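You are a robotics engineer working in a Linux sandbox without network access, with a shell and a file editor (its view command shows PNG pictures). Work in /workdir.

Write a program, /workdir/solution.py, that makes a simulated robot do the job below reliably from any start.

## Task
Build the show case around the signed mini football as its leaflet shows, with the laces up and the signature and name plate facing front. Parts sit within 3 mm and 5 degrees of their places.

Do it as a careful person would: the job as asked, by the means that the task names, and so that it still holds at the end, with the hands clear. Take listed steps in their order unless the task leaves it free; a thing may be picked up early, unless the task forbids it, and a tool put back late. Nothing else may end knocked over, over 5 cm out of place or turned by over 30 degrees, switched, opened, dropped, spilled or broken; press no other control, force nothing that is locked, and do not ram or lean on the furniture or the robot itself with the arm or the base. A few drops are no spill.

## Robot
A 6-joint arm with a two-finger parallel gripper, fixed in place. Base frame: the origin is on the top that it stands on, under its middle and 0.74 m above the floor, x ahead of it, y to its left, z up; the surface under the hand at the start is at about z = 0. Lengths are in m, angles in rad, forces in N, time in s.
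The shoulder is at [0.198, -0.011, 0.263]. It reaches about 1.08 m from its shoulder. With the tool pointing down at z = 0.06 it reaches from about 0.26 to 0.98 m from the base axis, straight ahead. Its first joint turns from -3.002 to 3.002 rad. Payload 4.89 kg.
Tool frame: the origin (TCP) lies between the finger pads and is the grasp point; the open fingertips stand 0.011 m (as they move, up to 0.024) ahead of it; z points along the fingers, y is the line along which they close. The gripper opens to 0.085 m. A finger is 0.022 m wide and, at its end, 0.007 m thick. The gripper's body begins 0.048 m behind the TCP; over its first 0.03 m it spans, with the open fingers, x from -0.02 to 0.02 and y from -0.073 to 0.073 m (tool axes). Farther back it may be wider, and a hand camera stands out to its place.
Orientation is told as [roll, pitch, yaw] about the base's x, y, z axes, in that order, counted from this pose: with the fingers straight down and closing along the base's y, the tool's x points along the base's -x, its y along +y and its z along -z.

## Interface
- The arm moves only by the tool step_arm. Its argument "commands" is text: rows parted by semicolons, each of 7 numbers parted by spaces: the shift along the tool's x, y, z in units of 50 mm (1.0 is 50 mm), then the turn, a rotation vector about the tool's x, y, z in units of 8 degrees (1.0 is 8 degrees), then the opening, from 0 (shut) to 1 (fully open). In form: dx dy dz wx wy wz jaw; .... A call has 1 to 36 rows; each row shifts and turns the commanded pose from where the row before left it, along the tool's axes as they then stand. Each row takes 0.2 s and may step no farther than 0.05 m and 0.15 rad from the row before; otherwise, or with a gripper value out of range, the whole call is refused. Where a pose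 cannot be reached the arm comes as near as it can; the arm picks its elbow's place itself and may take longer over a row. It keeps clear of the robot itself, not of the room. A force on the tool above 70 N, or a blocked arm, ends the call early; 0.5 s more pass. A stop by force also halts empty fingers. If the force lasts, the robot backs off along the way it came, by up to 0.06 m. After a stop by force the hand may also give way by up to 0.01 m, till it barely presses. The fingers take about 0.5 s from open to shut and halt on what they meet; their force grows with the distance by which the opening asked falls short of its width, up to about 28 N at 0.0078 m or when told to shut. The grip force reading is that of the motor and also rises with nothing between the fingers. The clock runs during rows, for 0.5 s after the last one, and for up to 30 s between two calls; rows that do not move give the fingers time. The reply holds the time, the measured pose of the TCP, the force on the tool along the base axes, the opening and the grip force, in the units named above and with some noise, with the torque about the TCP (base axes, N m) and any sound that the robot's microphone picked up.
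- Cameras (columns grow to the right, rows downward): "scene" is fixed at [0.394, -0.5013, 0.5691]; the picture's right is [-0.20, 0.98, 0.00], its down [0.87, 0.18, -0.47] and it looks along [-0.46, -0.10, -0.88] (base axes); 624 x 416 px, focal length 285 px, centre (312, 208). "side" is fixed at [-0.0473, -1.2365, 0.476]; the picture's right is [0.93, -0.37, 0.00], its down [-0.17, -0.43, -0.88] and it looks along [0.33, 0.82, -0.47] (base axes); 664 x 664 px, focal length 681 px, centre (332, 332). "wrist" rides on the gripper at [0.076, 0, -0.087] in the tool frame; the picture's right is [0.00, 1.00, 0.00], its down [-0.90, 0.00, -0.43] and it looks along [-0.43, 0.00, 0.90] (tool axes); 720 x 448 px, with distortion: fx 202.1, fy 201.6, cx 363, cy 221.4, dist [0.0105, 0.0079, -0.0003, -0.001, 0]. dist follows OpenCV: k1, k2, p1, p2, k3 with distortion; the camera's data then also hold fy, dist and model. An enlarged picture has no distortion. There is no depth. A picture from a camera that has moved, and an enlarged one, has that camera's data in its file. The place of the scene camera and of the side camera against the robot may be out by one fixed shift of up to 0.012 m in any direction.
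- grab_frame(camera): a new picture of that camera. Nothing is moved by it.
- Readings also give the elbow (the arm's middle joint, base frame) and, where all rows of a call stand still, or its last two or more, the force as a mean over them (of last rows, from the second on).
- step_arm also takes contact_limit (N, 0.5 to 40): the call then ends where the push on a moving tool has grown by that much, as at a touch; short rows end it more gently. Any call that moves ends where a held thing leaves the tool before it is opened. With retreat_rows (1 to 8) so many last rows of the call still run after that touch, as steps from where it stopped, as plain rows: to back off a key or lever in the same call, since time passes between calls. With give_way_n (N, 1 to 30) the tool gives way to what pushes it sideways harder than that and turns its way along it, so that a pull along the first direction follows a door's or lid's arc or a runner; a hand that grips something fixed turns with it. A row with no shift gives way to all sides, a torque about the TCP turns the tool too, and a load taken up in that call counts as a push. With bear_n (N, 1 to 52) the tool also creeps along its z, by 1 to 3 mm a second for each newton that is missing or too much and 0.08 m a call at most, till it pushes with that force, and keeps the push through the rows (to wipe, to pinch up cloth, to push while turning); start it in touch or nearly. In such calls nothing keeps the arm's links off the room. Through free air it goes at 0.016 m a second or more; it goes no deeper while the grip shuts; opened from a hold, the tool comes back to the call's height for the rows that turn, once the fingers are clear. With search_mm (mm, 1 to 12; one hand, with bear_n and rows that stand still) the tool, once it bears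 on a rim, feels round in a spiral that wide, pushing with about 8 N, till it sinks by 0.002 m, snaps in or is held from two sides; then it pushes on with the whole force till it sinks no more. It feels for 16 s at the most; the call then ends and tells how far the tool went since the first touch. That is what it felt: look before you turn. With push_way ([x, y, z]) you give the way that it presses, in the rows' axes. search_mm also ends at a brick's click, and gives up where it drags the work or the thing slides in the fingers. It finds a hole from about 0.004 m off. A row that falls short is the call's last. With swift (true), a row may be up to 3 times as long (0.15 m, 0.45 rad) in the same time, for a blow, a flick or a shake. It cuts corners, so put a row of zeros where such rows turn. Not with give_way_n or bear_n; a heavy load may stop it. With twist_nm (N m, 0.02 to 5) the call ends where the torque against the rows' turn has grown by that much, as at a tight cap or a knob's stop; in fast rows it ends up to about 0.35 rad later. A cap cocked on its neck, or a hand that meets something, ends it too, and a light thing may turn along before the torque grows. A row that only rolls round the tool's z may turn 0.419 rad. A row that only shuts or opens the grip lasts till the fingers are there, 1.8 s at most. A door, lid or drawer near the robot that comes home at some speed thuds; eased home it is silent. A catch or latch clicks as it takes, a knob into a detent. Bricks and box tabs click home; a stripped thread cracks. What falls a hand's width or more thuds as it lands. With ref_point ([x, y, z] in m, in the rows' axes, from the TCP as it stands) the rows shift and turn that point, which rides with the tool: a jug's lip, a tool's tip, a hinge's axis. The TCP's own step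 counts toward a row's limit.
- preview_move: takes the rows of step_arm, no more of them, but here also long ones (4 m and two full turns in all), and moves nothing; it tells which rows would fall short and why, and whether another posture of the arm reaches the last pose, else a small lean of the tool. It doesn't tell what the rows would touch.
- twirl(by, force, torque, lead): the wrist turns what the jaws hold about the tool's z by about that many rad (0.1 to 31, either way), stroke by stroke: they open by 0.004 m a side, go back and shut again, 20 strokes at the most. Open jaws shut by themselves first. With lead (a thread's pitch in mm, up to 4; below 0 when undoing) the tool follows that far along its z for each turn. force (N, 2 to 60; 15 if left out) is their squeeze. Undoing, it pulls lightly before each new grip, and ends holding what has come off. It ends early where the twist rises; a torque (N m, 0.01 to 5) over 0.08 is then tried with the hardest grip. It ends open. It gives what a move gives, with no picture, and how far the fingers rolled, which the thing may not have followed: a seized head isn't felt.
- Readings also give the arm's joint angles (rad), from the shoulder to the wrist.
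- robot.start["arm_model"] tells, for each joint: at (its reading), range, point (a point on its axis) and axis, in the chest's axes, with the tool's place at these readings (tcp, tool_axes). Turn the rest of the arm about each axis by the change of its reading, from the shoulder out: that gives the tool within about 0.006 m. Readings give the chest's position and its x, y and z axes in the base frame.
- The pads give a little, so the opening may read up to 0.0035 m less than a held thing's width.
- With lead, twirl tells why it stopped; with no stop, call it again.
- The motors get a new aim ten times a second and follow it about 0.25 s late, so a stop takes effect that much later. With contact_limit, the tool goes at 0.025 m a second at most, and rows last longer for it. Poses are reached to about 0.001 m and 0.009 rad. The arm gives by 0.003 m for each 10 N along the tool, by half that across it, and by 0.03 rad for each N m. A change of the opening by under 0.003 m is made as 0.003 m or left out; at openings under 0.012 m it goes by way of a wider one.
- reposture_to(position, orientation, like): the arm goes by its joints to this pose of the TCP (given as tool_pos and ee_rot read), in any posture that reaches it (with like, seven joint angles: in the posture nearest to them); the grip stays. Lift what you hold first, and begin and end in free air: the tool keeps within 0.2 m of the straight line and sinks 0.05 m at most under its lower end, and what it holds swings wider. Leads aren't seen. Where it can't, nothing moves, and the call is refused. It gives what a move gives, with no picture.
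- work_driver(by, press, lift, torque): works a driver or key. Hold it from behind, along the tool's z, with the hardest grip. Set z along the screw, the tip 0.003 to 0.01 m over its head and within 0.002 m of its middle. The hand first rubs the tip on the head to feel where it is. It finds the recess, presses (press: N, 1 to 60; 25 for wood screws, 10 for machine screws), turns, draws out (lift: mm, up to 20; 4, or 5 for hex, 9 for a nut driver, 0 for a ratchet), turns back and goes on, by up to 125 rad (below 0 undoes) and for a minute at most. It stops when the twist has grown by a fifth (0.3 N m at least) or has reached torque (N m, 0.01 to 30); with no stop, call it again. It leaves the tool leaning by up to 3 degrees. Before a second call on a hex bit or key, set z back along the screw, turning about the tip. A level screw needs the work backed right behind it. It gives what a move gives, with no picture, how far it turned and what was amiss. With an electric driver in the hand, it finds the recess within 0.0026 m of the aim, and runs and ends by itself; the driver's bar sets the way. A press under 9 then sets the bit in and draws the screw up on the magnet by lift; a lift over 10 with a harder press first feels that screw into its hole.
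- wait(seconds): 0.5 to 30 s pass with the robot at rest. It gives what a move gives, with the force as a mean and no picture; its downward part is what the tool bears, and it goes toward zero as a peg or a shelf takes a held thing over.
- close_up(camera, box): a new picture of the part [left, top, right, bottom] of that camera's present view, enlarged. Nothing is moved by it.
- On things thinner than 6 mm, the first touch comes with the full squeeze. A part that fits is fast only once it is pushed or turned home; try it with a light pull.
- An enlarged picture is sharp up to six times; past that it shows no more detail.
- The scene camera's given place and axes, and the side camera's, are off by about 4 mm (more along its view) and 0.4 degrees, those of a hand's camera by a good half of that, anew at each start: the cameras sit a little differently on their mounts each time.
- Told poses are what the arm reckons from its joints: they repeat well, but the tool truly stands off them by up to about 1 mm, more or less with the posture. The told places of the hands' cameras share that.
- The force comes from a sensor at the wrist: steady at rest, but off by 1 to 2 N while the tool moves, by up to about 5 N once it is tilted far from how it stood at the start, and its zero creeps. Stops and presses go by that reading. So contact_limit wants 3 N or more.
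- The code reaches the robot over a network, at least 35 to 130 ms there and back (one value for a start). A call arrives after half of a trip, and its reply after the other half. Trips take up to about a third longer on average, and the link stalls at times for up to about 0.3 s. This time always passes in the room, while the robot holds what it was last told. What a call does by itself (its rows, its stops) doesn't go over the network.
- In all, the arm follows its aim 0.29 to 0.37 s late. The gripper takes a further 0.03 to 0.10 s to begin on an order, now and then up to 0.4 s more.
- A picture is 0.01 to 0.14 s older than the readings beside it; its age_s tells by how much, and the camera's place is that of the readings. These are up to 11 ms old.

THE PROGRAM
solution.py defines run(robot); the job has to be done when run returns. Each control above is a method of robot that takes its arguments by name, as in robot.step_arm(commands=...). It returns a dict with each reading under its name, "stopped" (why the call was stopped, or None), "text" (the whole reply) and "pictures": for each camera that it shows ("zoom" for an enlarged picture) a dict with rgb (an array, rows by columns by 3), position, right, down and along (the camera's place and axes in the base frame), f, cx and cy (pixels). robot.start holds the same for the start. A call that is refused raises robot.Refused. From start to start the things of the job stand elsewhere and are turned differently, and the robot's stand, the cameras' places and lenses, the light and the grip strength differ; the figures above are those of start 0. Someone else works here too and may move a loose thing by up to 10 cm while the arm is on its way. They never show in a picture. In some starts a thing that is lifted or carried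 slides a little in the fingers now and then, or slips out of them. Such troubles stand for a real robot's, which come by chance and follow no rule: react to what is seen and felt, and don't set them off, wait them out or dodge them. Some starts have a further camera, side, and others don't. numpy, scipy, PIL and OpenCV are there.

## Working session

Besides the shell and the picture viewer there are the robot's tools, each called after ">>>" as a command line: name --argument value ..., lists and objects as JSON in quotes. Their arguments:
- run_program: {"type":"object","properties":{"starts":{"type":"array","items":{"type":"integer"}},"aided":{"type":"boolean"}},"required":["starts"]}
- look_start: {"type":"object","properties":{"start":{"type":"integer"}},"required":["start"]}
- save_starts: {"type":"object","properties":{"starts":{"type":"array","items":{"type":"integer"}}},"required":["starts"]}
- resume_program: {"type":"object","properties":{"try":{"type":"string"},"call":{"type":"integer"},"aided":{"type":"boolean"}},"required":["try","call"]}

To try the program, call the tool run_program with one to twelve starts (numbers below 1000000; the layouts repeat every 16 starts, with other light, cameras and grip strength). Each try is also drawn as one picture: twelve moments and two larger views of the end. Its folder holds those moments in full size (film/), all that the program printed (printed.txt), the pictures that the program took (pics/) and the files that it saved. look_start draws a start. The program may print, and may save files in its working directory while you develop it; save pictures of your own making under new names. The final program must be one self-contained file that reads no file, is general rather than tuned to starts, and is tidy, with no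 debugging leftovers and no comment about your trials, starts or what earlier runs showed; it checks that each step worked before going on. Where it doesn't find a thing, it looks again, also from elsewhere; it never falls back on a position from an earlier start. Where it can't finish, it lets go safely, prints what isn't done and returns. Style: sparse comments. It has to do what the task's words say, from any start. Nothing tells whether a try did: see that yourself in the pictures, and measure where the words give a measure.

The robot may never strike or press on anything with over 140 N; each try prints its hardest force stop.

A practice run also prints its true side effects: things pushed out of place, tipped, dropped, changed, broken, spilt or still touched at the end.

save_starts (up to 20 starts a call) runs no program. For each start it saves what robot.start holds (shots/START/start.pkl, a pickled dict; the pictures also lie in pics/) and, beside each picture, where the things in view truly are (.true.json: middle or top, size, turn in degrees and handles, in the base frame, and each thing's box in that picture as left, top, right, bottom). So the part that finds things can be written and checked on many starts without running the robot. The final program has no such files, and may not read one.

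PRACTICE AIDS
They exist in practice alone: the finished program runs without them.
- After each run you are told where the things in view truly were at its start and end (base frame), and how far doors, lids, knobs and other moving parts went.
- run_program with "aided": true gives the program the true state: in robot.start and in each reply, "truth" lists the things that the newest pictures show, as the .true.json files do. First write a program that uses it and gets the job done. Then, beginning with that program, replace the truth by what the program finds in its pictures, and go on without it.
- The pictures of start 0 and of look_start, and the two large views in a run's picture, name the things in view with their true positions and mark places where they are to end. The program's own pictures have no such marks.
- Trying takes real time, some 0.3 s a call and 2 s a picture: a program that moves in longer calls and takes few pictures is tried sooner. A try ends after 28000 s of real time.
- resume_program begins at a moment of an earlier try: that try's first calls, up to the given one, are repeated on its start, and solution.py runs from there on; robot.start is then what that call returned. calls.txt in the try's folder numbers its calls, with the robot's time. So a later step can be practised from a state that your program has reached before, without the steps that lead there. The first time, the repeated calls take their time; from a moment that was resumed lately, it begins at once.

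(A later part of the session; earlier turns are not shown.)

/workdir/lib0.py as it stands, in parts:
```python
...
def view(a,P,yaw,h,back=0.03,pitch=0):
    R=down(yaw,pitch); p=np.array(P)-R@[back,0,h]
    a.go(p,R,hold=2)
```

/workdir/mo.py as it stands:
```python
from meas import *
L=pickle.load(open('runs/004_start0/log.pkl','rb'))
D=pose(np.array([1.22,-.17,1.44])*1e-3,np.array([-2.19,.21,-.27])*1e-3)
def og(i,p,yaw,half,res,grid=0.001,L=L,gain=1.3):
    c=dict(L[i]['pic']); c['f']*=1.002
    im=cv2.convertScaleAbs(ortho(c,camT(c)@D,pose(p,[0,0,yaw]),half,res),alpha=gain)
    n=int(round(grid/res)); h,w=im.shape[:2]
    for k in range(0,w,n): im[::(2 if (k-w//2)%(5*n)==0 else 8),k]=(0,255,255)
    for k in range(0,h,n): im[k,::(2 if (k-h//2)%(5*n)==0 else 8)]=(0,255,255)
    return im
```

```bash
cd /workdir; cat > reach_an.py <<'E'
import pickle,numpy as np
L=pickle.load(open('runs/009_start6/log.pkl','rb'))
def joints(p,R):
    W=p-0.2421*R[:,2]-[.06,0,.263]; r=np.hypot(*W[:2])
    q1=np.arctan2(W[1],W[0])-np.arcsin(min(1,.1333/r)); n=np.array([-np.sin(q1),np.cos(q1),0]); e=np.array([np.cos(q1),np.sin(q1),0])
    a=np.cross(n,R[:,2]); a/=np.linalg.norm(a); w=W+.0997*a
    q6=np.arctan2(R[:,2]@np.cross(a,R[:,0]),a@R[:,0])
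    F=np.array([e,n,[0,0,1]])
    return q1,q6,w@e,w[2],F@(p+R@[.076,0,-.087]-[.06,0,.263]),F@W,F@(p-[.06,0,.263])
rows=[]
for p,R,yaw,lean,t in L:
    q1,q6,u,v,cam,W,P=joints(p,R); ok='every row' in t
    rows.append((ok,u,v,np.hypot(u,v),q6,lean,p[2],*cam,*W,'body' in t))
rows=np.array(rows)
np.set_printoptions(linewidth=200,suppress=True,precision=3)
print(rows[:,0].mean())
for v0 in np.arange(-.04,.26,.03):
    m=(rows[:,2]>=v0)&(rows[:,2]<v0+.03)
    print(round(v0,2),'ok min u',np.sort(rows[m&(rows[:,0]>0),1])[:4],'bad max u',np.sort(rows[m&(rows[:,0]==0),1])[-5:])
print(rows[(rows[:,0]==0)&(rows[:,1]>.15)])
E
python3 reach_an.py
```

```text
0.385
-0.04 ok min u [0.168 0.194] bad max u [0.069 0.072 0.093 0.108 0.162]
-0.01 ok min u [0.15  0.155 0.158 0.161] bad max u [0.187 0.204 0.227 0.239 0.253]
0.02 ok min u [0.144 0.159 0.162 0.165] bad max u [0.195 0.207 0.208 0.21  0.241]
0.05 ok min u [0.15  0.162 0.167 0.169] bad max u [0.125 0.13  0.133 0.136 0.197]
0.08 ok min u [0.126 0.127 0.13  0.131] bad max u [0.092 0.1   0.101 0.105 0.12 ]
0.11 ok min u [0.104 0.135 0.136 0.143] bad max u [0.082 0.089 0.096 0.117 0.259]
0.14 ok min u [0.072 0.083 0.1   0.125] bad max u [0.027 0.05  0.055 0.213 0.246]
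0.17 ok min u [0.058 0.059 0.067 0.072] bad max u [0.029 0.039 0.105 0.132 0.137]
0.2 ok min u [0.046 0.074 0.086 0.088] bad max u [0.021 0.037 0.178 0.194 0.223]
0.23 ok min u [0.144 0.263] bad max u []
[[ 0.     0.21   0.046  0.215  0.645  0.276  0.054  0.216  0.204 -0.104  0.307  0.133  0.024  1.   ]
 [ 0.     0.168  0.048  0.175 -2.862 -0.281  0.052  0.293  0.125 -0.148  0.264  0.133  0.022  1.   ]
 [ 0.     0.17   0.041  0.175  0.636  0.31   0.049  0.172  0.207 -0.108  0.267  0.133  0.016  1.   ]
 [ 0.     0.253  0.015  0.254  0.574  0.443  0.023  0.236  0.212 -0.129  0.346  0.133 -0.021  1.   ]
 [ 0.     0.163  0.022  0.164 -2.298 -0.489  0.04   0.254  0.138 -0.182  0.257  0.133 -0.009  1.   ]
 [ 0.     0.193  0.022  0.195 -2.132 -0.436  0.044  0.292  0.13  -0.173  0.291  0.133  0.     1.   ]
 [ 0.     0.16   0.038  0.164 -1.63   0.037  0.059  0.264  0.052 -0.114  0.26   0.133  0.038  1.   ]
 [ 0.     0.17   0.044  0.176 -0.549  0.452  0.052  0.15   0.057 -0.099  0.262  0.133  0.007  1.   ]
 [ 0.     0.178  0.048  0.184  0.429  0.422  0.053  0.151  0.193 -0.1    0.27   0.133  0.011  1.   ]
 [ 0.     0.162 -0.012  0.163 -0.184 -0.119  0.022  0.205  0.123 -0.163  0.261  0.133 -0.     1.   ]
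 [ 0.     0.208  0.03   0.21  -0.92  -0.     0.051  0.261  0.073 -0.125  0.307  0.133  0.03   1.   ]
 [ 0.     0.182  0.028  0.185 -0.698 -0.001  0.049  0.224  0.085 -0.127  0.282  0.133  0.028  1.   ]
 [ 0.     0.178  0.209  0.275 -2.193 -0.     0.23   0.322  0.072  0.054  0.278  0.133  0.209  1.   ]
 [ 0.     0.246  0.148  0.287  0.116  0.32   0.15   0.221  0.148 -0.007  0.341  0.133  0.117  1.   ]
 [ 0.     0.151  0.007  0.151 -1.853  0.254  0.042  0.281  0.025 -0.117  0.25   0.133  0.014  1.   ]
 [ 0.     0.223  0.229  0.32   0.615  0.323  0.237  0.222  0.206  0.08   0.319  0.133  0.203  1.   ]
 [ 0.     0.172  0.049  0.179 -0.305  0.519  0.055  0.125  0.085 -0.095  0.26   0.133  0.002  1.   ]
 [ 0.     0.162  0.019  0.163 -2.045  0.     0.04   0.296  0.066 -0.136  0.262  0.133  0.019  1.   ]
 [ 0.     0.166  0.038  0.17   0.791  0.14   0.051  0.198  0.203 -0.115  0.265  0.133  0.028  1.   ]
 [ 0.     0.195  0.031  0.197 -2.403 -0.433  0.043  0.292  0.131 -0.173  0.289  0.133 -0.     1.   ]
 [ 0.     0.151  0.009  0.151  0.444  0.588  0.021  0.108  0.207 -0.127  0.237  0.133 -0.041  1.   ]
 [ 0.     0.213  0.162  0.267 -2.702  0.     0.183  0.381  0.101  0.007  0.312  0.133  0.162  1.   ]
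 [ 0.     0.187  0.007  0.187 -3.116  0.     0.028  0.363  0.131 -0.148  0.287  0.133  0.007  1.   ]
 [ 0.     0.227  0.02   0.228  0.479  0.596  0.033  0.187  0.213 -0.116  0.314  0.133 -0.03   1.   ]
 [ 0.     0.239  0.016  0.239  0.295  0.58   0.024  0.184  0.184 -0.125  0.324  0.133 -0.037  1.   ]
 [ 0.     0.207  0.021  0.208 -2.127 -0.338  0.038  0.316  0.116 -0.168  0.305  0.133  0.003  1.   ]
 [ 0.     0.241  0.026  0.243 -2.93  -0.459  0.029  0.331  0.133 -0.19   0.331  0.133 -0.017  1.   ]
 [ 0.     0.204  0.01   0.204 -2.414 -0.061  0.027  0.353  0.089 -0.154  0.304  0.133  0.006  1.   ]
 [ 0.     0.259  0.116  0.284 -0.162  0.594  0.123  0.195  0.104 -0.025  0.342  0.133  0.061  1.   ]
 [ 0.     0.194  0.222  0.295  0.327 -0.     0.243  0.221  0.158  0.067  0.293  0.133  0.222  1.   ]
 [ 0.     0.159  0.014  0.16  -1.811 -0.203  0.035  0.269  0.091 -0.158  0.259  0.133  0.009  1.   ]
 [ 0.     0.181  0.026  0.183 -0.133  0.407  0.027  0.143  0.114 -0.126  0.272  0.133 -0.013  1.   ]
 [ 0.     0.197  0.08   0.213  0.329 -0.     0.101  0.225  0.158 -0.075  0.297  0.133  0.08   1.   ]]
```

```bash
cd /workdir; cat >> reach_an.py <<'E'
print('-----')
import re
for (p,R,yaw,lean,t),r in zip(L,rows):
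    if not r[0] and r[3]>.148: print(p.round(3),round(r[3],3),'q6',round(r[4],2),'lean',round(lean,2),re.search(r'short by.{24}',t).group(0),'NO' if 'no clear' in t else t[-50:])
print('ok:',np.sort(rows[rows[:,0]>0,3])[:12])
E
python3 reach_an.py | sed -n '/-----/,$p'
```

```text
-----
[ 0.052 -0.309  0.054] 0.215 q6 0.65 lean 0.28 short by 0.103 m and 1.117 rad;  NO
[ 0.119 -0.278  0.237] 0.154 q6 -0.64 lean -0.47 short by 0.006 m and 0.052 rad;  NO
[ 0.122 -0.244  0.052] 0.175 q6 -2.86 lean -0.28 short by 0.045 m and 0.192 rad;  NO
[ 0.061 -0.274  0.049] 0.175 q6 0.64 lean 0.31 short by 0.107 m and 1.187 rad;  NO
[ 0.054 -0.267  0.198] 0.221 q6 3.06 lean 0.0 short by 0.017 m and 0.087 rad;   another posture of the arm reaches the last pose)
[ 0.1   -0.323  0.023] 0.254 q6 0.57 lean 0.44 short by 0.06 m and 0.663 rad; n NO
[ 0.205 -0.252  0.04 ] 0.164 q6 -2.3 lean -0.49 short by 0.013 m and 0.035 rad;  NO
[ 0.167 -0.287  0.052] 0.149 q6 0.45 lean -0.17 short by 0.004 m and 0.035 rad;  NO
[ 0.11  -0.323  0.044] 0.195 q6 -2.13 lean -0.44 short by 0.084 m and 0.157 rad;  NO
[ 0.225 -0.151  0.227] 0.167 q6 0.29 lean -0.31 short by 0.017 m and 0.14 rad; n NO
[ 0.119 -0.282  0.059] 0.164 q6 -1.63 lean 0.04 short by 0.014 m and 0.017 rad;  NO
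[ 0.156 -0.18   0.138] 0.179 q6 0.24 lean 0.34 short by 0.007 m and 0.07 rad; n NO
[ 0.11  -0.183  0.052] 0.176 q6 -0.55 lean 0.45 short by 0.034 m and 0.14 rad; n NO
[ 0.19  -0.218  0.053] 0.184 q6 0.43 lean 0.42 short by 0.037 m and 0.384 rad;  NO
[ 0.08  -0.321  0.022] 0.163 q6 -0.18 lean -0.12 short by 0.026 m and 0.157 rad;  NO
[ 0.079 -0.334  0.051] 0.21 q6 -0.92 lean -0.0 short by 0.033 m and 0.14 rad; n NO
[ 0.2   -0.121  0.218] 0.198 q6 -2.24 lean 0.01 short by 0.019 m and 0.052 rad;  NO
[ 0.056 -0.312  0.049] 0.185 q6 -0.7 lean -0.0 short by 0.052 m and 0.262 rad;  NO
[ 0.084 -0.308  0.23 ] 0.275 q6 -2.19 lean -0.0 short by 0.007 m and 0.017 rad;  NO
[ 0.057 -0.301  0.15 ] 0.287 q6 0.12 lean 0.32 short by 0.06 m and 0.628 rad; n NO
[ 0.126 -0.269  0.042] 0.151 q6 -1.85 lean 0.25 short by 0.041 m and 0.07 rad; n NO
[ 0.15  -0.301  0.237] 0.32 q6 0.62 lean 0.32 short by 0.003 m and 0.07 rad; n NO
[ 0.104 -0.168  0.055] 0.179 q6 -0.31 lean 0.52 short by 0.07 m and 0.401 rad; n NO
[ 0.113 -0.184  0.22 ] 0.203 q6 -0.41 lean -0.0 short by 0.015 m and 0.105 rad;  NO
[ 0.142 -0.282  0.04 ] 0.163 q6 -2.05 lean 0.0 short by 0.029 m and 0.035 rad;  NO
[ 0.053 -0.288  0.051] 0.17 q6 0.79 lean 0.14 short by 0.086 m and 0.96 rad; n NO
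[ 0.173 -0.277  0.043] 0.197 q6 -2.4 lean -0.43 short by 0.027 m and 0.07 rad; n NO
[ 0.119 -0.226  0.021] 0.151 q6 0.44 lean 0.59 short by 0.104 m and 1.117 rad;  NO
[ 0.155 -0.166  0.2  ] 0.184 q6 -2.08 lean -0.16 short by 0.039 m and 0.035 rad;  NO
[ 0.082 -0.339  0.183] 0.267 q6 -2.7 lean 0.0 short by 0.01 m and 0.052 rad; n NO
[ 0.209 -0.155  0.195] 0.216 q6 0.49 lean 0.44 short by 0.004 m and 0.052 rad;  NO
[ 0.055 -0.316  0.028] 0.187 q6 -3.12 lean 0.0 short by 0.063 m and 0.262 rad;  NO
[ 0.104 -0.282  0.033] 0.228 q6 0.48 lean 0.6 short by 0.081 m and 0.908 rad;  NO
[ 0.178 -0.24   0.024] 0.239 q6 0.29 lean 0.58 short by 0.012 m and 0.105 rad;  NO
[ 0.051 -0.333  0.038] 0.208 q6 -2.13 lean -0.34 short by 0.121 m and 0.157 rad;  NO
[ 0.21  -0.182  0.247] 0.227 q6 -1.99 lean -0.36 short by 0.022 m and 0.052 rad;  NO
[ 0.091 -0.275  0.029] 0.243 q6 -2.93 lean -0.46 short by 0.101 m and 0.384 rad;  NO
[ 0.075 -0.205  0.159] 0.155 q6 -2.32 lean -0.21 short by 0.031 m and 0.035 rad;  NO
[ 0.111 -0.322  0.027] 0.204 q6 -2.41 lean -0.06 short by 0.01 m and 0.017 rad; n NO
[ 0.056 -0.235  0.123] 0.284 q6 -0.16 lean 0.59 short by 0.056 m and 0.436 rad;  NO
[ 0.084 -0.321  0.243] 0.295 q6 0.33 lean -0.0 short by 0.006 m and 0.087 rad;  NO
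[ 0.097 -0.304  0.035] 0.16 q6 -1.81 lean -0.2 short by 0.044 m and 0.07 rad; n NO
[ 0.073 -0.184  0.155] 0.16 q6 0.41 lean 0.28 short by 0.051 m and 0.611 rad;  NO
[ 0.188 -0.2    0.134] 0.149 q6 -2.05 lean -0.01 short by 0.004 m and 0.017 rad;  NO
[ 0.079 -0.213  0.027] 0.183 q6 -0.13 lean 0.41 short by 0.059 m and 0.401 rad;  NO
[ 0.1   -0.171  0.184] 0.224 q6 0.12 lean 0.59 short by 0.077 m and 0.838 rad;  NO
[ 0.189 -0.125  0.241] 0.221 q6 -1.37 lean -0.0 short by 0.035 m and 0.035 rad;  NO
[ 0.067 -0.171  0.177] 0.151 q6 -2.18 lean 0.09 short by 0.03 m and 0.017 rad; n NO
[ 0.054 -0.325  0.101] 0.213 q6 0.33 lean -0.0 short by 0.046 m and 0.471 rad;  NO
ok: [0.149 0.15  0.155 0.157 0.158 0.158 0.161 0.162 0.162 0.162 0.163 0.163]
```

```bash
cd /workdir; python3 -c "
from mo import *
y=-np.pi/2
ims=[og(25,[.234,-.335,.025],np.radians(-105),(.035,.025),.0001,.005),og(23,[.3075,-.683+.03,.083],y,(.0175,.0125),.00005),og(37,[.243,-.203,.020],y,(.0875,.0625),.00025,.005,gain=1.8),og(29,[.367,-.329,.035],y,(.056,.04),.00016,.004)]
ims=[cv2.resize(i,(700,500)) for i in ims]
cv2.imwrite('pics/m.png',np.vstack([np.hstack(ims[:2]),np.hstack(ims[2:])])[...,::-1])
"
```

```text
(no output)
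```

View /workdir/pics/m.png

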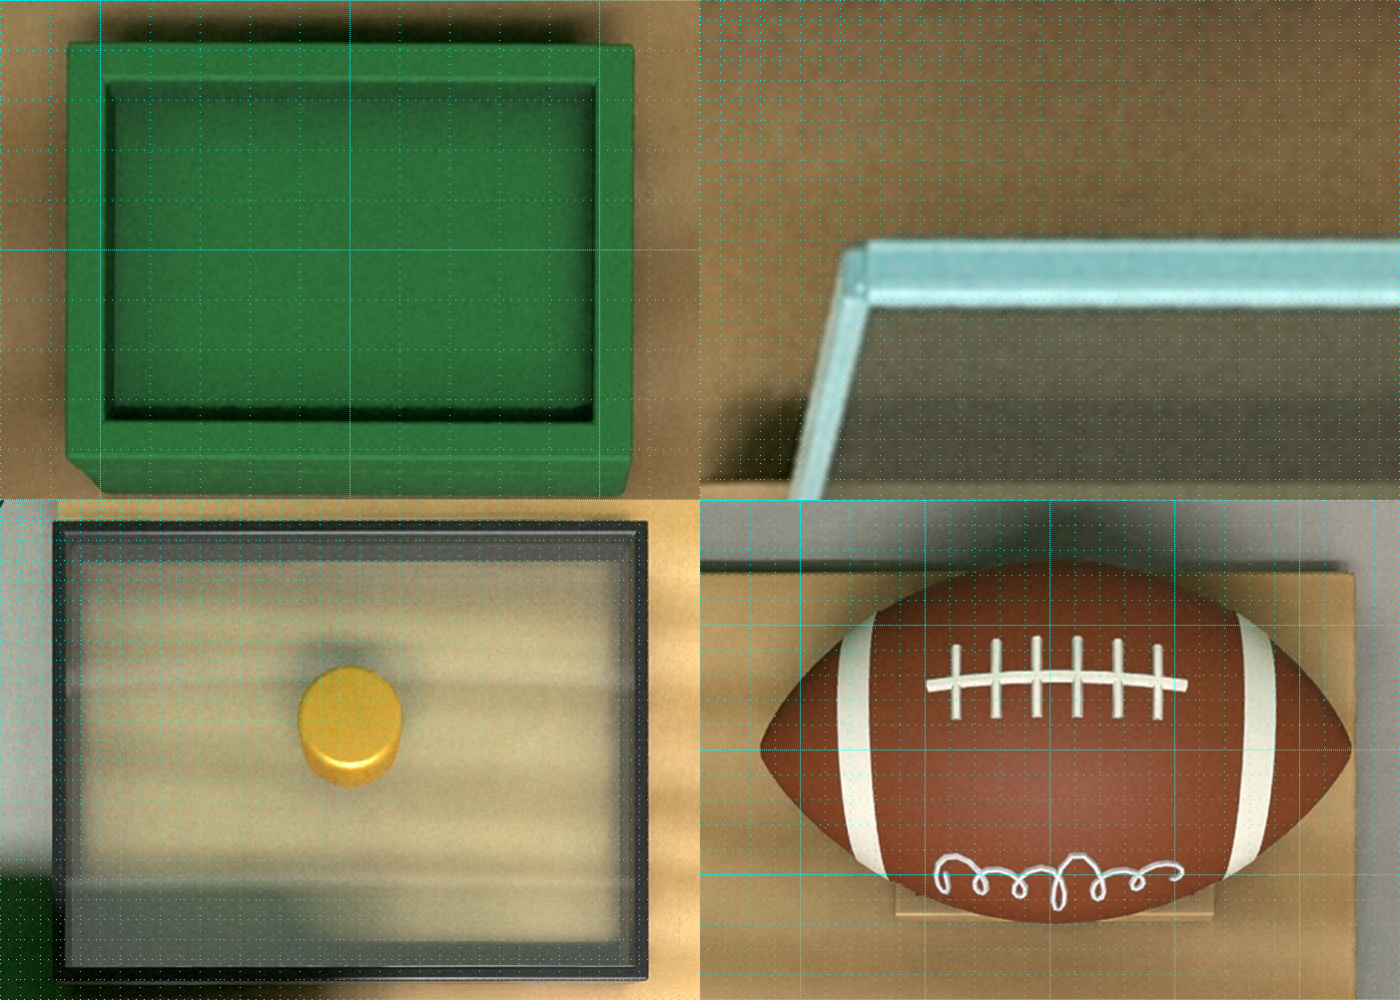

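```bash
mkdir -p /workdir/src; cd /workdir; cat > src/a_geo.py <<'E'
"""Builds the football show case in the order of its leaflet.

Every part is found by its colour, then measured by fitting its edges in enlarged pictures of
the hand camera. Held parts are measured again over their places, felt in, and checked afterwards.
"""
import itertools
import math

import cv2
import numpy as np
from scipy.ndimage import gaussian_filter1d
from scipy.spatial.transform import Rotation

MM = 1e-3
X, Y, Z = np.eye(3)


class Trouble(Exception):
    """A step did not work."""


# ---------------------------------------------------------------- poses (4 x 4 matrices)

def pose(at=(0, 0, 0), turn=(0, 0, 0)):
    T = np.eye(4)
    T[:3, :3] = Rotation.from_rotvec(turn).as_matrix()
    T[:3, 3] = at
    return T


def flat(x, y, z, yaw=0.0):
    return pose((x, y, z), yaw * Z)


def inv(T):
    return np.linalg.inv(T)


def apply(T, points):
    return np.asarray(points) @ T[:3, :3].T + T[:3, 3]


def shifted(T, by):
    return pose(by) @ T


def turn_of(T):
    return Rotation.from_matrix(T[:3, :3]).as_rotvec()


def gap(A, B):
    """Distance and angle between two poses."""
    D = inv(A) @ B
    return np.linalg.norm(D[:3, 3]), np.linalg.norm(turn_of(D))


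def yaw_of(T):
    return math.atan2(T[1, 0] - T[0, 1], T[0, 0] + T[1, 1])


def wrap(angle):
    return (angle + math.pi) % math.tau - math.pi


def unit(v):
    return v / (np.linalg.norm(v, axis=-1, keepdims=True) + 1e-12)


def dot(a, b):
    return (a * b).sum(-1)


def ramp(v, low, high):
    return np.clip((v - low) / (high - low), 0, 1)


def signs(n):
    return np.array(list(itertools.product((-1.0, 1.0), repeat=n)))


def box(centre, half):
    """A box given in millimetres, as (pose, half sizes)."""
    return pose(np.array(centre) * MM), np.array(half) * MM


def moved(T, boxes):
    return [(T @ B, half) for B, half in boxes]


def corners(boxes):
    return np.vstack([apply(B, signs(3) * half) for B, half in boxes])


def inside(points, boxes, margin=0.0):
    hit = np.zeros(len(points), bool)
    for B, half in boxes:
        hit |= (np.abs(apply(inv(B), points)) < half + margin).all(1)
    return hit


def hidden(points, eye, boxes):
    """Which points a box hides from the eye."""
    hit = np.zeros(len(points), bool)
    for B, half in boxes:
        local = inv(B)
        p = apply(local, points)
        ray = apply(local, eye) - p + 1e-12
        a, b = (-half - p) / ray, (half - p) / ray
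        enter, leave = np.minimum(a, b).max(1), np.maximum(a, b).min(1)
        hit |= (enter < leave) & (leave > 0) & (enter < 1)
    return hit
E
cat > src/b_shapes.py <<'E'


# ---------------------------------------------------------------- colours (of white-balanced pixels)

def hues(rgb):
    r, g, b = np.moveaxis(rgb + 6.0, -1, 0)
    return np.log(r / g), np.log(b / g), (r + g + b) / 3


def salmon(rgb):
    red, blue, light = hues(rgb)
    return ramp(red, .06, .14) * ramp(red, .75, .6) * ramp(blue + .5 * red, -.26, -.16) * ramp(light, 40, 60)


def green(rgb):
    red, blue, light = hues(rgb)
    return ramp(red, -.3, -.55) * ramp(blue, -.2, -.4) * ramp(light, 20, 35)


def leather(rgb):
    red, blue, light = hues(rgb)
    return ramp(red, .4, .55) * ramp(blue, -.05, -.15)


def gold(rgb):
    red, blue, light = hues(rgb)
    return ramp(blue, -.7, -.9) * ramp(red, 0, .12) * ramp(light, 30, 45)


def metal(rgb):
    red, blue, light = hues(rgb)
    return ramp(np.hypot(red, blue), .32, .2) * ramp(light, 30, 50)


def cyan(rgb):
    red, blue, light = hues(rgb)
    return ramp(red, -.1, -.22) * ramp(blue, -.2, -.08) * ramp(light, 55, 85)


def black(rgb):
    red, blue, light = hues(rgb)
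    return ramp(light, 75, 50) * ramp(np.hypot(red, blue), .6, .35)


def wood(rgb):
    red, blue, light = hues(rgb)
    return ramp(red, .05, .13) * ramp(red, .5, .4) * ramp(blue + .5 * red, -.2, -.3) * ramp(light, 45, 65)


# ---------------------------------------------------------------- the parts

class Shape:
    """A part made of boxes with rounded edges, less some cut-out boxes; the origin is its middle."""

    def __init__(self, name, colour, boxes, cuts=(), bevel=0.5, piece=4.0, clear=False):
        self.name, self.colour, self.boxes, self.bevel = name, colour, boxes, bevel * MM
        self.opaque = [] if clear else boxes
        self.half = np.abs(corners(boxes)).max(0)
        pieces = []
        for (B, half), axis, side in itertools.product([*boxes, *cuts], range(3), signs(2)):
            along, u, v = np.roll(np.eye(3), -axis, 0)
            length = 2 * half[axis] - 2 * self.bevel - 0.6 * MM
            if length < 1.5 * MM:
                continue
            n = math.ceil(length / piece / MM)
            steps = ((np.arange(n) + .5) / n - .5) * length
            points = B[:3, 3] + half * (side[0] * u + side[1] * v) + steps[:, None] * along
            around = [points + 0.1 * MM * (a * u + b * v) for a, b in signs(2)]
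            solid = np.array([inside(q, boxes) & ~inside(q, cuts) for q in around])
            for k in np.flatnonzero(solid.sum(0) == 1):
                a, b = signs(2)[solid[:, k].argmax()]
                pieces.append([points[k], along * length / n / 2, -a * u, -b * v])
        self.pieces = np.array(pieces)

    def outline(self, eye):
        """Pieces of the edges seen against what lies behind them: middles, half lengths, outward normals."""
        points, along, n1, n2 = np.moveaxis(self.pieces, 1, 0)
        sight = unit(eye - points)
        out = unit(np.cross(along, sight))
        out *= np.sign(dot(out, n1 + n2))[:, None]
        keep = (dot(n1, sight) * dot(n2, sight) < 0) & ~hidden(points + 0.3 * MM * out, eye, self.opaque)
        return (points + self.bevel * (out - n1 - n2))[keep], along[keep], out[keep]


class Ball(Shape):
    @staticmethod
    def radius(x):
        return 26 * MM * (1 - (x / (47 * MM)) ** 2) ** 0.7

    def outline(self, eye):
        x = np.tile(np.linspace(-45, 45, 31) * MM, 2)
        r = self.radius(x)
        slope = (self.radius(x + 1e-5) - r) / 1e-5
        reach = (r + slope * (eye[0] - x)) / math.hypot(eye[1], eye[2])
        angle = math.atan2(eye[2], eye[1]) + np.repeat([-1, 1], 31) * np.arccos(np.clip(reach, -1, 1))
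        points = np.c_[x, r * np.cos(angle), r * np.sin(angle)]
        out = unit(np.c_[-slope, np.cos(angle), np.sin(angle)])
        keep = np.abs(reach) < 1
        return points[keep], (unit(np.cross(out, eye - points)) * MM)[keep], out[keep]


def pane(name, half):
    return Shape(name, cyan, [box((0, 0, 0), (half, 1.5, 37))], [box((0, 0, 0), (half - 1.2, 3, 35.8))],
                 bevel=0.4, clear=True)


CASE_Y, POST_X, POST_Y, SLOT_Y = 9.8, 62.05, 45.05, -60.4
BASE = Shape("base", salmon, [box((0, 0, 0), (80, 72, 11))],
             [box((i * POST_X, CASE_Y + j * POST_Y, 11), (7.95, 7.95, 14)) for i, j in signs(2)]
             + [box((0, CASE_Y, 11), (29.25, 21.5, 4)), box((0, SLOT_Y, 11), (35.7, 2.15, 8))], bevel=0.4, piece=5)
CRADLE = Shape("cradle", green, [box((0, 0, 0), (28.4, 21, 8))], [box((0, 0, 8), (24.4, 17, 8))], piece=3)
BALL = Ball("football", leather, [box((0, 0, 0), (47, 10, 10)), box((0, 0, 0), (36, 19, 19)),
                                  box((0, 0, 0), (22, 26, 26))])
PLATE = Shape("name plate", gold, [box((0, 0, 0), (35, 1.5, 13))], bevel=0.4, piece=3)
POST = Shape("post", metal, [box((i * 4.8, j * 4.8, 0), (2.7, 2.7, 44.5)) for i, j in signs(2)]
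             + [box((0, 0, 0), (3.5, 3.5, 44.5))], bevel=0.8, piece=3)
SHORT_PANE, LONG_PANE = pane("short pane", 40.5), pane("long pane", 57.5)
LID = Shape("lid", black, [box((0, 0, -10.5), (74.3, 57.3, 5.5))], [box((0, 0, -10.5), (71.3, 54.3, 9))], piece=6)
E
cat > src/c_fit.py <<'E'


# ---------------------------------------------------------------- pictures and edge fitting

class View:
    """A picture without distortion; `cover` holds the boxes that may stand in front of things."""

    def __init__(self, picture, gains=1.0, mount=np.eye(4), cover=()):
        self.rgb = (picture["rgb"] * gains).astype(np.float32)
        self.f, self.centre = picture["f"], np.array([picture["cx"], picture["cy"]])
        self.told = np.eye(4)
        axes = np.c_[picture["right"], picture["down"], picture["along"]]
        self.told[:3, :3] = Rotation.from_matrix(axes).as_matrix()
        self.told[:3, 3] = picture["position"]
        self.frame, self.cover = self.told @ mount, list(cover)

    @property
    def eye(self):
        return self.frame[:3, 3]

    def project(self, points):
        local = apply(inv(self.frame), points)
        return self.centre + self.f * local[..., :2] / np.maximum(local[..., 2:], 1e-3)

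    def shows(self, points, margin=3):
        uv = self.project(points)
        framed = ((uv > margin) & (uv < np.array(self.rgb.shape[1::-1]) - 1 - margin)).all(-1)
        return framed & ~hidden(points, self.eye, self.cover)

    def sample(self, uv, image=None):
        image = self.rgb if image is None else image
        grid = uv.reshape(len(uv), -1, 2).astype(np.float32)
        return cv2.remap(image, grid, None, cv2.INTER_LINEAR).reshape(*uv.shape[:-1], *image.shape[2:])


class Edges:
    """How strongly a view shows a part's edge, at steps across each piece of its expected outline."""

    STEPS = 24

    def __init__(self, shape, T, view, reach):
        points, along, out = shape.outline(apply(inv(T), view.eye))
        points, along, out = apply(T, points), along @ T[:3, :3].T, out @ T[:3, :3].T
        keep = view.shows(points + along) & view.shows(points - along) & view.shows(points + 0.7 * MM * out)
        self.points, along, self.out = points[keep], along[keep], out[keep]
        self.view, self.count = view, int(keep.sum())
        if not self.count:
            return
        uv = view.project(self.points)
        lengthwise = view.project(self.points + along) - uv
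        across = (view.project(self.points + 1e-4 * self.out) - uv) / 1e-4
        way = unit(lengthwise)
        across -= way * dot(across, way)[:, None]
        pixel = 1 / np.median(np.linalg.norm(across, axis=1))
        self.step = (reach + 3 * pixel) / self.STEPS
        self.offsets = np.arange(-self.STEPS, self.STEPS + 1) * self.step
        grid = (uv[:, None, None] + self.offsets[:, None, None] * across[:, None, None]
                + np.linspace(-.9, .9, 7)[:, None] * lengthwise[:, None, None])
        colours = view.sample(grid).mean(2)
        blur = max(0.6 * pixel / self.step, 0.7)
        slope = np.linalg.norm(gaussian_filter1d(colours, blur, axis=1, order=1, mode="nearest"), axis=2)
        self.contrast = slope * max(1.5 * blur, pixel / self.step) * 2.5
        like = shape.colour(colours)
        back = np.clip(np.arange(len(self.offsets)) - round(max(1.8 * pixel / self.step, 1)), 0, None)
        self.strength = self.contrast / (self.contrast + 30) * (0.15 + 0.85 * like[:, back])
        self.pixel = pixel
        self.weight = np.clip(np.linalg.norm(lengthwise, axis=1) * pixel / MM, 0.1, 1)

    def jacobian(self, frame):
        """Outward shift of each piece for small shifts and turns in the given frame."""
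        points, out = apply(inv(frame), self.points), self.out @ frame[:3, :3]
        return np.c_[out, np.cross(points, out)]

    def peaks(self, spread):
        """Offset and strength of the likeliest edge across each piece."""
        c = self.contrast
        top = (c[:, 1:-1] >= c[:, :-2]) & (c[:, 1:-1] > c[:, 2:])
        odds = self.strength[:, 1:-1] ** 2 * top * np.exp(-0.5 * (self.offsets[1:-1] / spread) ** 2)
        rows, k = np.arange(self.count), odds.argmax(1) + 1
        a, b, d = c[rows, k - 1], c[rows, k], c[rows, k + 1]
        fine = np.clip(0.5 * (a - d) / np.minimum(a - 2 * b + d, -1e-6), -.5, .5)
        return self.offsets[k] + fine * self.step, self.strength[rows, k] * (odds.max(1) > 0)


def nudged(T, frame, by):
    return frame @ pose(by[:3], by[3:]) @ inv(frame) @ T


def sweep(shape, T, views, frame, spans):
    """The best pose on a grid over the given spans of the frame's six freedoms."""
    size = np.r_[1, 1, 1, [np.linalg.norm(shape.half)] * 3]
    reach = float(np.linalg.norm(spans * size))
    seen = [e for e in (Edges(shape, T, v, reach) for v in views) if e.count]
    if not seen:
        return T
    jacobians = [e.jacobian(frame) for e in seen]
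    lever = np.percentile(np.abs(np.vstack(jacobians)), 90, axis=0)
    counts = np.minimum(np.ceil(spans * lever / max(0.5 * MM, reach / 20)), 12).astype(int)
    grid = np.array(list(itertools.product(*(np.linspace(-s, s, 2 * n + 1) if n else [0.0]
                                             for s, n in zip(spans, counts)))), np.float32)
    score = np.zeros(len(grid))
    for e, J in zip(seen, jacobians):
        strength = gaussian_filter1d(e.strength * e.weight[:, None], 0.6, axis=1)
        for row, j in zip(strength, J / e.step):
            score += row[np.clip(np.rint(grid @ j).astype(int) + e.STEPS, 0, 2 * e.STEPS)]
    score *= 1 - 0.05 * ((grid / (spans + 1e-9)) ** 2).sum(1)
    return nudged(T, frame, grid[score.argmax()].astype(float))


def robust_step(J, offsets, weights, prior, drift, scale):
    """Least squares step that plays down outliers and is drawn back to the prior."""
    step = np.zeros(J.shape[1])
    for _ in range(6):
        w = weights / (1 + ((offsets - J @ step) / scale) ** 2) ** 2 / (0.3 * MM) ** 2
        normal = J.T @ (J * w[:, None]) + np.diag(prior ** -2.0)
        step = np.linalg.solve(normal, J.T @ (w * offsets) - drift / prior ** 2)
    return step


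def fit(shape, T, views, prior, spans=None, frame=None, reaches=(2, 1.2, 0.7, 0.6)):
    """Fits a part's pose to its edges. Gives the pose and the share of its outline that was found."""
    frame, prior, start = T if frame is None else frame, np.array(prior), T
    if spans is not None:
        T = sweep(shape, T, views, frame, np.array(spans))
    share = 0.0
    for reach in np.array(reaches) * MM:
        seen = [e for e in (Edges(shape, T, v, reach) for v in views) if e.count]
        if sum(e.count for e in seen) < 8:
            return T, 0.0
        pixel = np.mean([e.pixel for e in seen])
        offsets, strength = np.hstack([e.peaks(max(0.6 * reach, pixel)) for e in seen])
        J, weight = np.vstack([e.jacobian(frame) for e in seen]), np.hstack([e.weight for e in seen])
        drift = inv(frame) @ T @ inv(start) @ frame
        step = robust_step(J, offsets, strength * weight, prior, np.r_[drift[:3, 3], turn_of(drift)],
                           max(0.6 * reach, pixel))
        T = nudged(T, frame, step)
        found = np.abs(offsets - J @ step) < max(0.35 * MM, 0.8 * pixel)
        share = np.average(found * ramp(strength, 0.1, 0.35), weights=weight)
    return T, float(share)
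E
cat > dv.py <<'E'
import glob,json,pickle,os,sys
exec(''.join(open(f).read() for f in sorted(glob.glob('/workdir/src/[a-z]_*.py'))))
np.set_printoptions(precision=2,suppress=True,linewidth=200)
def show(T): return f"{np.round(T[:3,3]*1e3,2)} {np.round(np.degrees(Rotation.from_matrix(T[:3,:3]).as_euler('xyz')),2)}"
def draw(view,items,sc=1,gain=1.0):
    im=np.clip(view.rgb*gain,0,255).astype(np.uint8)[...,::-1].copy()
    im=cv2.resize(im,None,fx=sc,fy=sc,interpolation=cv2.INTER_CUBIC)
    for shape,T in items:
        e=Edges(shape,T,view,.6*MM)
        if not e.count: continue
        o,s=e.peaks(max(.4*MM,e.pixel)); uv=(view.project(e.points)+.5)*sc-.5
        for p,oo,ss in zip(uv,o,s):
            ok=abs(oo)<max(.35*MM,.8*e.pixel) and ss>.2
            cv2.circle(im,tuple(np.rint(p*16).astype(int)),20,(0,255,0) if ok else (0,0,255),-1,cv2.LINE_AA,4)
    return im
def tile(ims,cols,out='/workdir/pics/m.png',sc=1):
    ims=[cv2.resize(i,None,fx=sc,fy=sc,interpolation=cv2.INTER_AREA) for i in ims] if sc!=1 else ims
    h=max(i.shape[0] for i in ims); w=max(i.shape[1] for i in ims); rows=-(-len(ims)//cols)
    M=np.zeros((rows*h,cols*w,3),np.uint8)
    for k,i in enumerate(ims): M[k//cols*h:k//cols*h+i.shape[0],k%cols*w:k%cols*w+i.shape[1]]=i if i.ndim==3 else i[...,None]
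    cv2.imwrite(out,M)
def loadpic(f):
    d={k:(np.array(v) if isinstance(v,list) else v) for k,v in json.load(open(f[:-4]+'.json')).items()}
    d['rgb']=cv2.imread(f)[...,::-1].copy(); return d
E
cat > t1.py <<'E'
from dv import *
import time
L=pickle.load(open('runs/004_start0/log.pkl','rb'))
D=pose(np.array([1.22,-.17,1.44])*1e-3,np.array([-2.19,.21,-.27])*1e-3)
V=[View(l['pic'],np.array([1.05,1.05,1.1]),D) for l in L]
r=np.radians
jobs=[(BASE,flat(.204,-.512,.011,r(-91)),range(0,9,2)),(POST,flat(.225,-.785,.0535,r(-90)),range(11,19)),(LONG_PANE,flat(.248,-.683,.046,r(-90)),range(19,22)),(SHORT_PANE,flat(.306,-.683,.046,r(-90)),range(22,25)),(CRADLE,flat(.234,-.335,.017,r(-105)),range(25,29)),(BALL,flat(.367,-.329,.035,r(-90)),range(29,33)),(PLATE,flat(.365,-.194,.022,r(-90)),range(33,37)),(LID,flat(.243,-.203,.025,r(-90)),range(37,41))]
ims=[]
for sh,T0,idx in jobs:
    print(sh.name)
    tilt=.04 if 'pane' in sh.name or sh is PLATE else .003
    for k in [[i] for i in idx]+[list(idx)]:
        t=time.time()
        T,s=fit(sh,T0,[V[i] for i in k],[.01,.01,.002,tilt,.003,.1],[.004,.004,0,tilt*(tilt>.01),0,.06])
        print('  ',k,show(T),round(s,2),round(time.time()-t,2))
    ims.append(draw(V[k[1]],[(sh,T)]))
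tile(ims,3,sc=.85)
E
python3 t1.py
```

```text
base
   [0] [ 203.7  -512.51   11.26] [  0.    -0.02 -90.68] 1.0 0.02
   [2] [ 203.76 -512.6    11.41] [  0.    -0.01 -90.69] 1.0 0.02
   [4] [ 203.99 -512.26   11.43] [ -0.04  -0.1  -90.69] 0.98 0.02
   [6] [ 203.92 -512.6    11.18] [  0.09  -0.1  -90.66] 0.99 0.02
   [8] [ 203.72 -512.52   11.25] [ -0.06  -0.08 -90.69] 0.98 0.02
   [0, 2, 4, 6, 8] [ 203.82 -512.5    11.24] [  0.02  -0.1  -90.69] 0.97 0.09
post
   [11] [ 224.93 -785.16   52.88] [ -0.07  -0.01 -89.91] 0.99 0.03
   [12] [ 224.82 -785.18   52.95] [ -0.02  -0.01 -90.02] 1.0 0.03
   [13] [ 225.09 -785.38   53.75] [ -0.    -0.   -90.16] 0.99 0.01
   [14] [ 225.1  -785.41   53.76] [ -0.02  -0.03 -90.  ] 0.87 0.02
   [15] [ 225.36 -785.17   53.18] [ -0.08   0.   -89.85] 0.96 0.03
   [16] [ 225.36 -785.18   53.23] [ -0.07   0.01 -89.8 ] 0.95 0.03
   [17] [ 225.28 -785.69   53.  ] [ -0.02  -0.   -89.55] 0.84 0.01
   [18] [ 225.16 -786.1    52.1 ] [ -0.09  -0.01 -89.15] 0.82 0.02
   [11, 12, 13, 14, 15, 16, 17, 18] [ 225.2  -785.3    53.66] [ -0.08  -0.03 -89.74] 0.85 0.17
long pane
   [19] [ 248.83 -682.88   46.07] [  0.28  -0.   -90.14] 0.91 0.03
   [20] [ 248.29 -683.11   45.97] [ -0.34   0.01 -90.07] 0.57 0.05
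   [21] [ 246.96 -683.3    46.47] [ -2.02  -0.01 -90.04] 0.64 0.04
   [19, 20, 21] [ 248.35 -683.05   45.72] [ -0.41  -0.08 -90.1 ] 0.63 0.09
short pane
   [22] [ 305.95 -683.15   45.84] [ -0.77   0.   -90.12] 0.73 0.02
   [23] [ 306.25 -684.     46.12] [ -0.39  -0.06 -90.15] 0.53 0.03
   [24] [ 305.08 -683.12   46.47] [ -2.11  -0.01 -90.07] 0.67 0.03
   [22, 23, 24] [ 305.12 -683.13   46.39] [ -2.07  -0.02 -90.12] 0.58 0.07
cradle
   [25] [ 233.87 -334.96   17.31] [   0.      0.03 -105.25] 1.0 0.01
   [26] [ 235.11 -337.42   12.22] [  -0.     -0.   -105.23] 0.67 0.01
   [27] [ 233.82 -335.32   16.88] [  -0.     -0.01 -105.22] 0.77 0.01
   [28] [ 233.93 -335.25   17.35] [  -0.01   -0.   -105.39] 0.74 0.01
   [25, 26, 27, 28] [ 233.87 -335.11   17.13] [   0.02   -0.03 -105.26] 0.82 0.04
football
   [29] [ 366.53 -329.3    33.07] [  0.     0.   -91.08] 0.38 0.01
   [30] [ 366.09 -331.57   32.67] [  0.     0.02 -88.6 ] 0.34 0.01
   [31] [ 366.44 -329.91   35.46] [ -0.     0.   -90.25] 0.2 0.01
   [32] [ 365.34 -330.68   34.06] [  0.    0.  -88.9] 0.38 0.01
   [29, 30, 31, 32] [ 366.   -330.41   34.97] [ -0.     0.04 -89.9 ] 0.32 0.03
name plate
   [33] [ 366.03 -194.62   22.18] [  5.73  -0.01 -89.89] 0.55 0.02
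   [34] [ 364.74 -195.01   21.87] [  0.85  -0.   -89.93] 0.85 0.02
   [35] [ 363.65 -194.51   22.29] [ -0.37   0.   -90.08] 0.86 0.01
   [36] [ 366.06 -195.32   20.95] [ -0.68   0.   -89.98] 0.42 0.02
   [33, 34, 35, 36] [ 365.14 -195.25   18.83] [ -0.73  -0.01 -89.95] 0.35 0.06
lid
   [37] [ 242.73 -203.06   26.46] [ -0.17  -0.03 -90.01] 0.77 0.02
   [38] [ 242.19 -202.78   27.  ] [ -0.01   0.11 -90.01] 0.87 0.02
   [39] [ 242.33 -202.79   26.85] [  0.01  -0.12 -89.81] 0.69 0.02
   [40] [ 242.2  -203.07   26.54] [  0.06  -0.02 -89.97] 0.67 0.02
   [37, 38, 39, 40] [ 242.26 -202.91   26.63] [  0.1   -0.14 -89.96] 0.77 0.05
```

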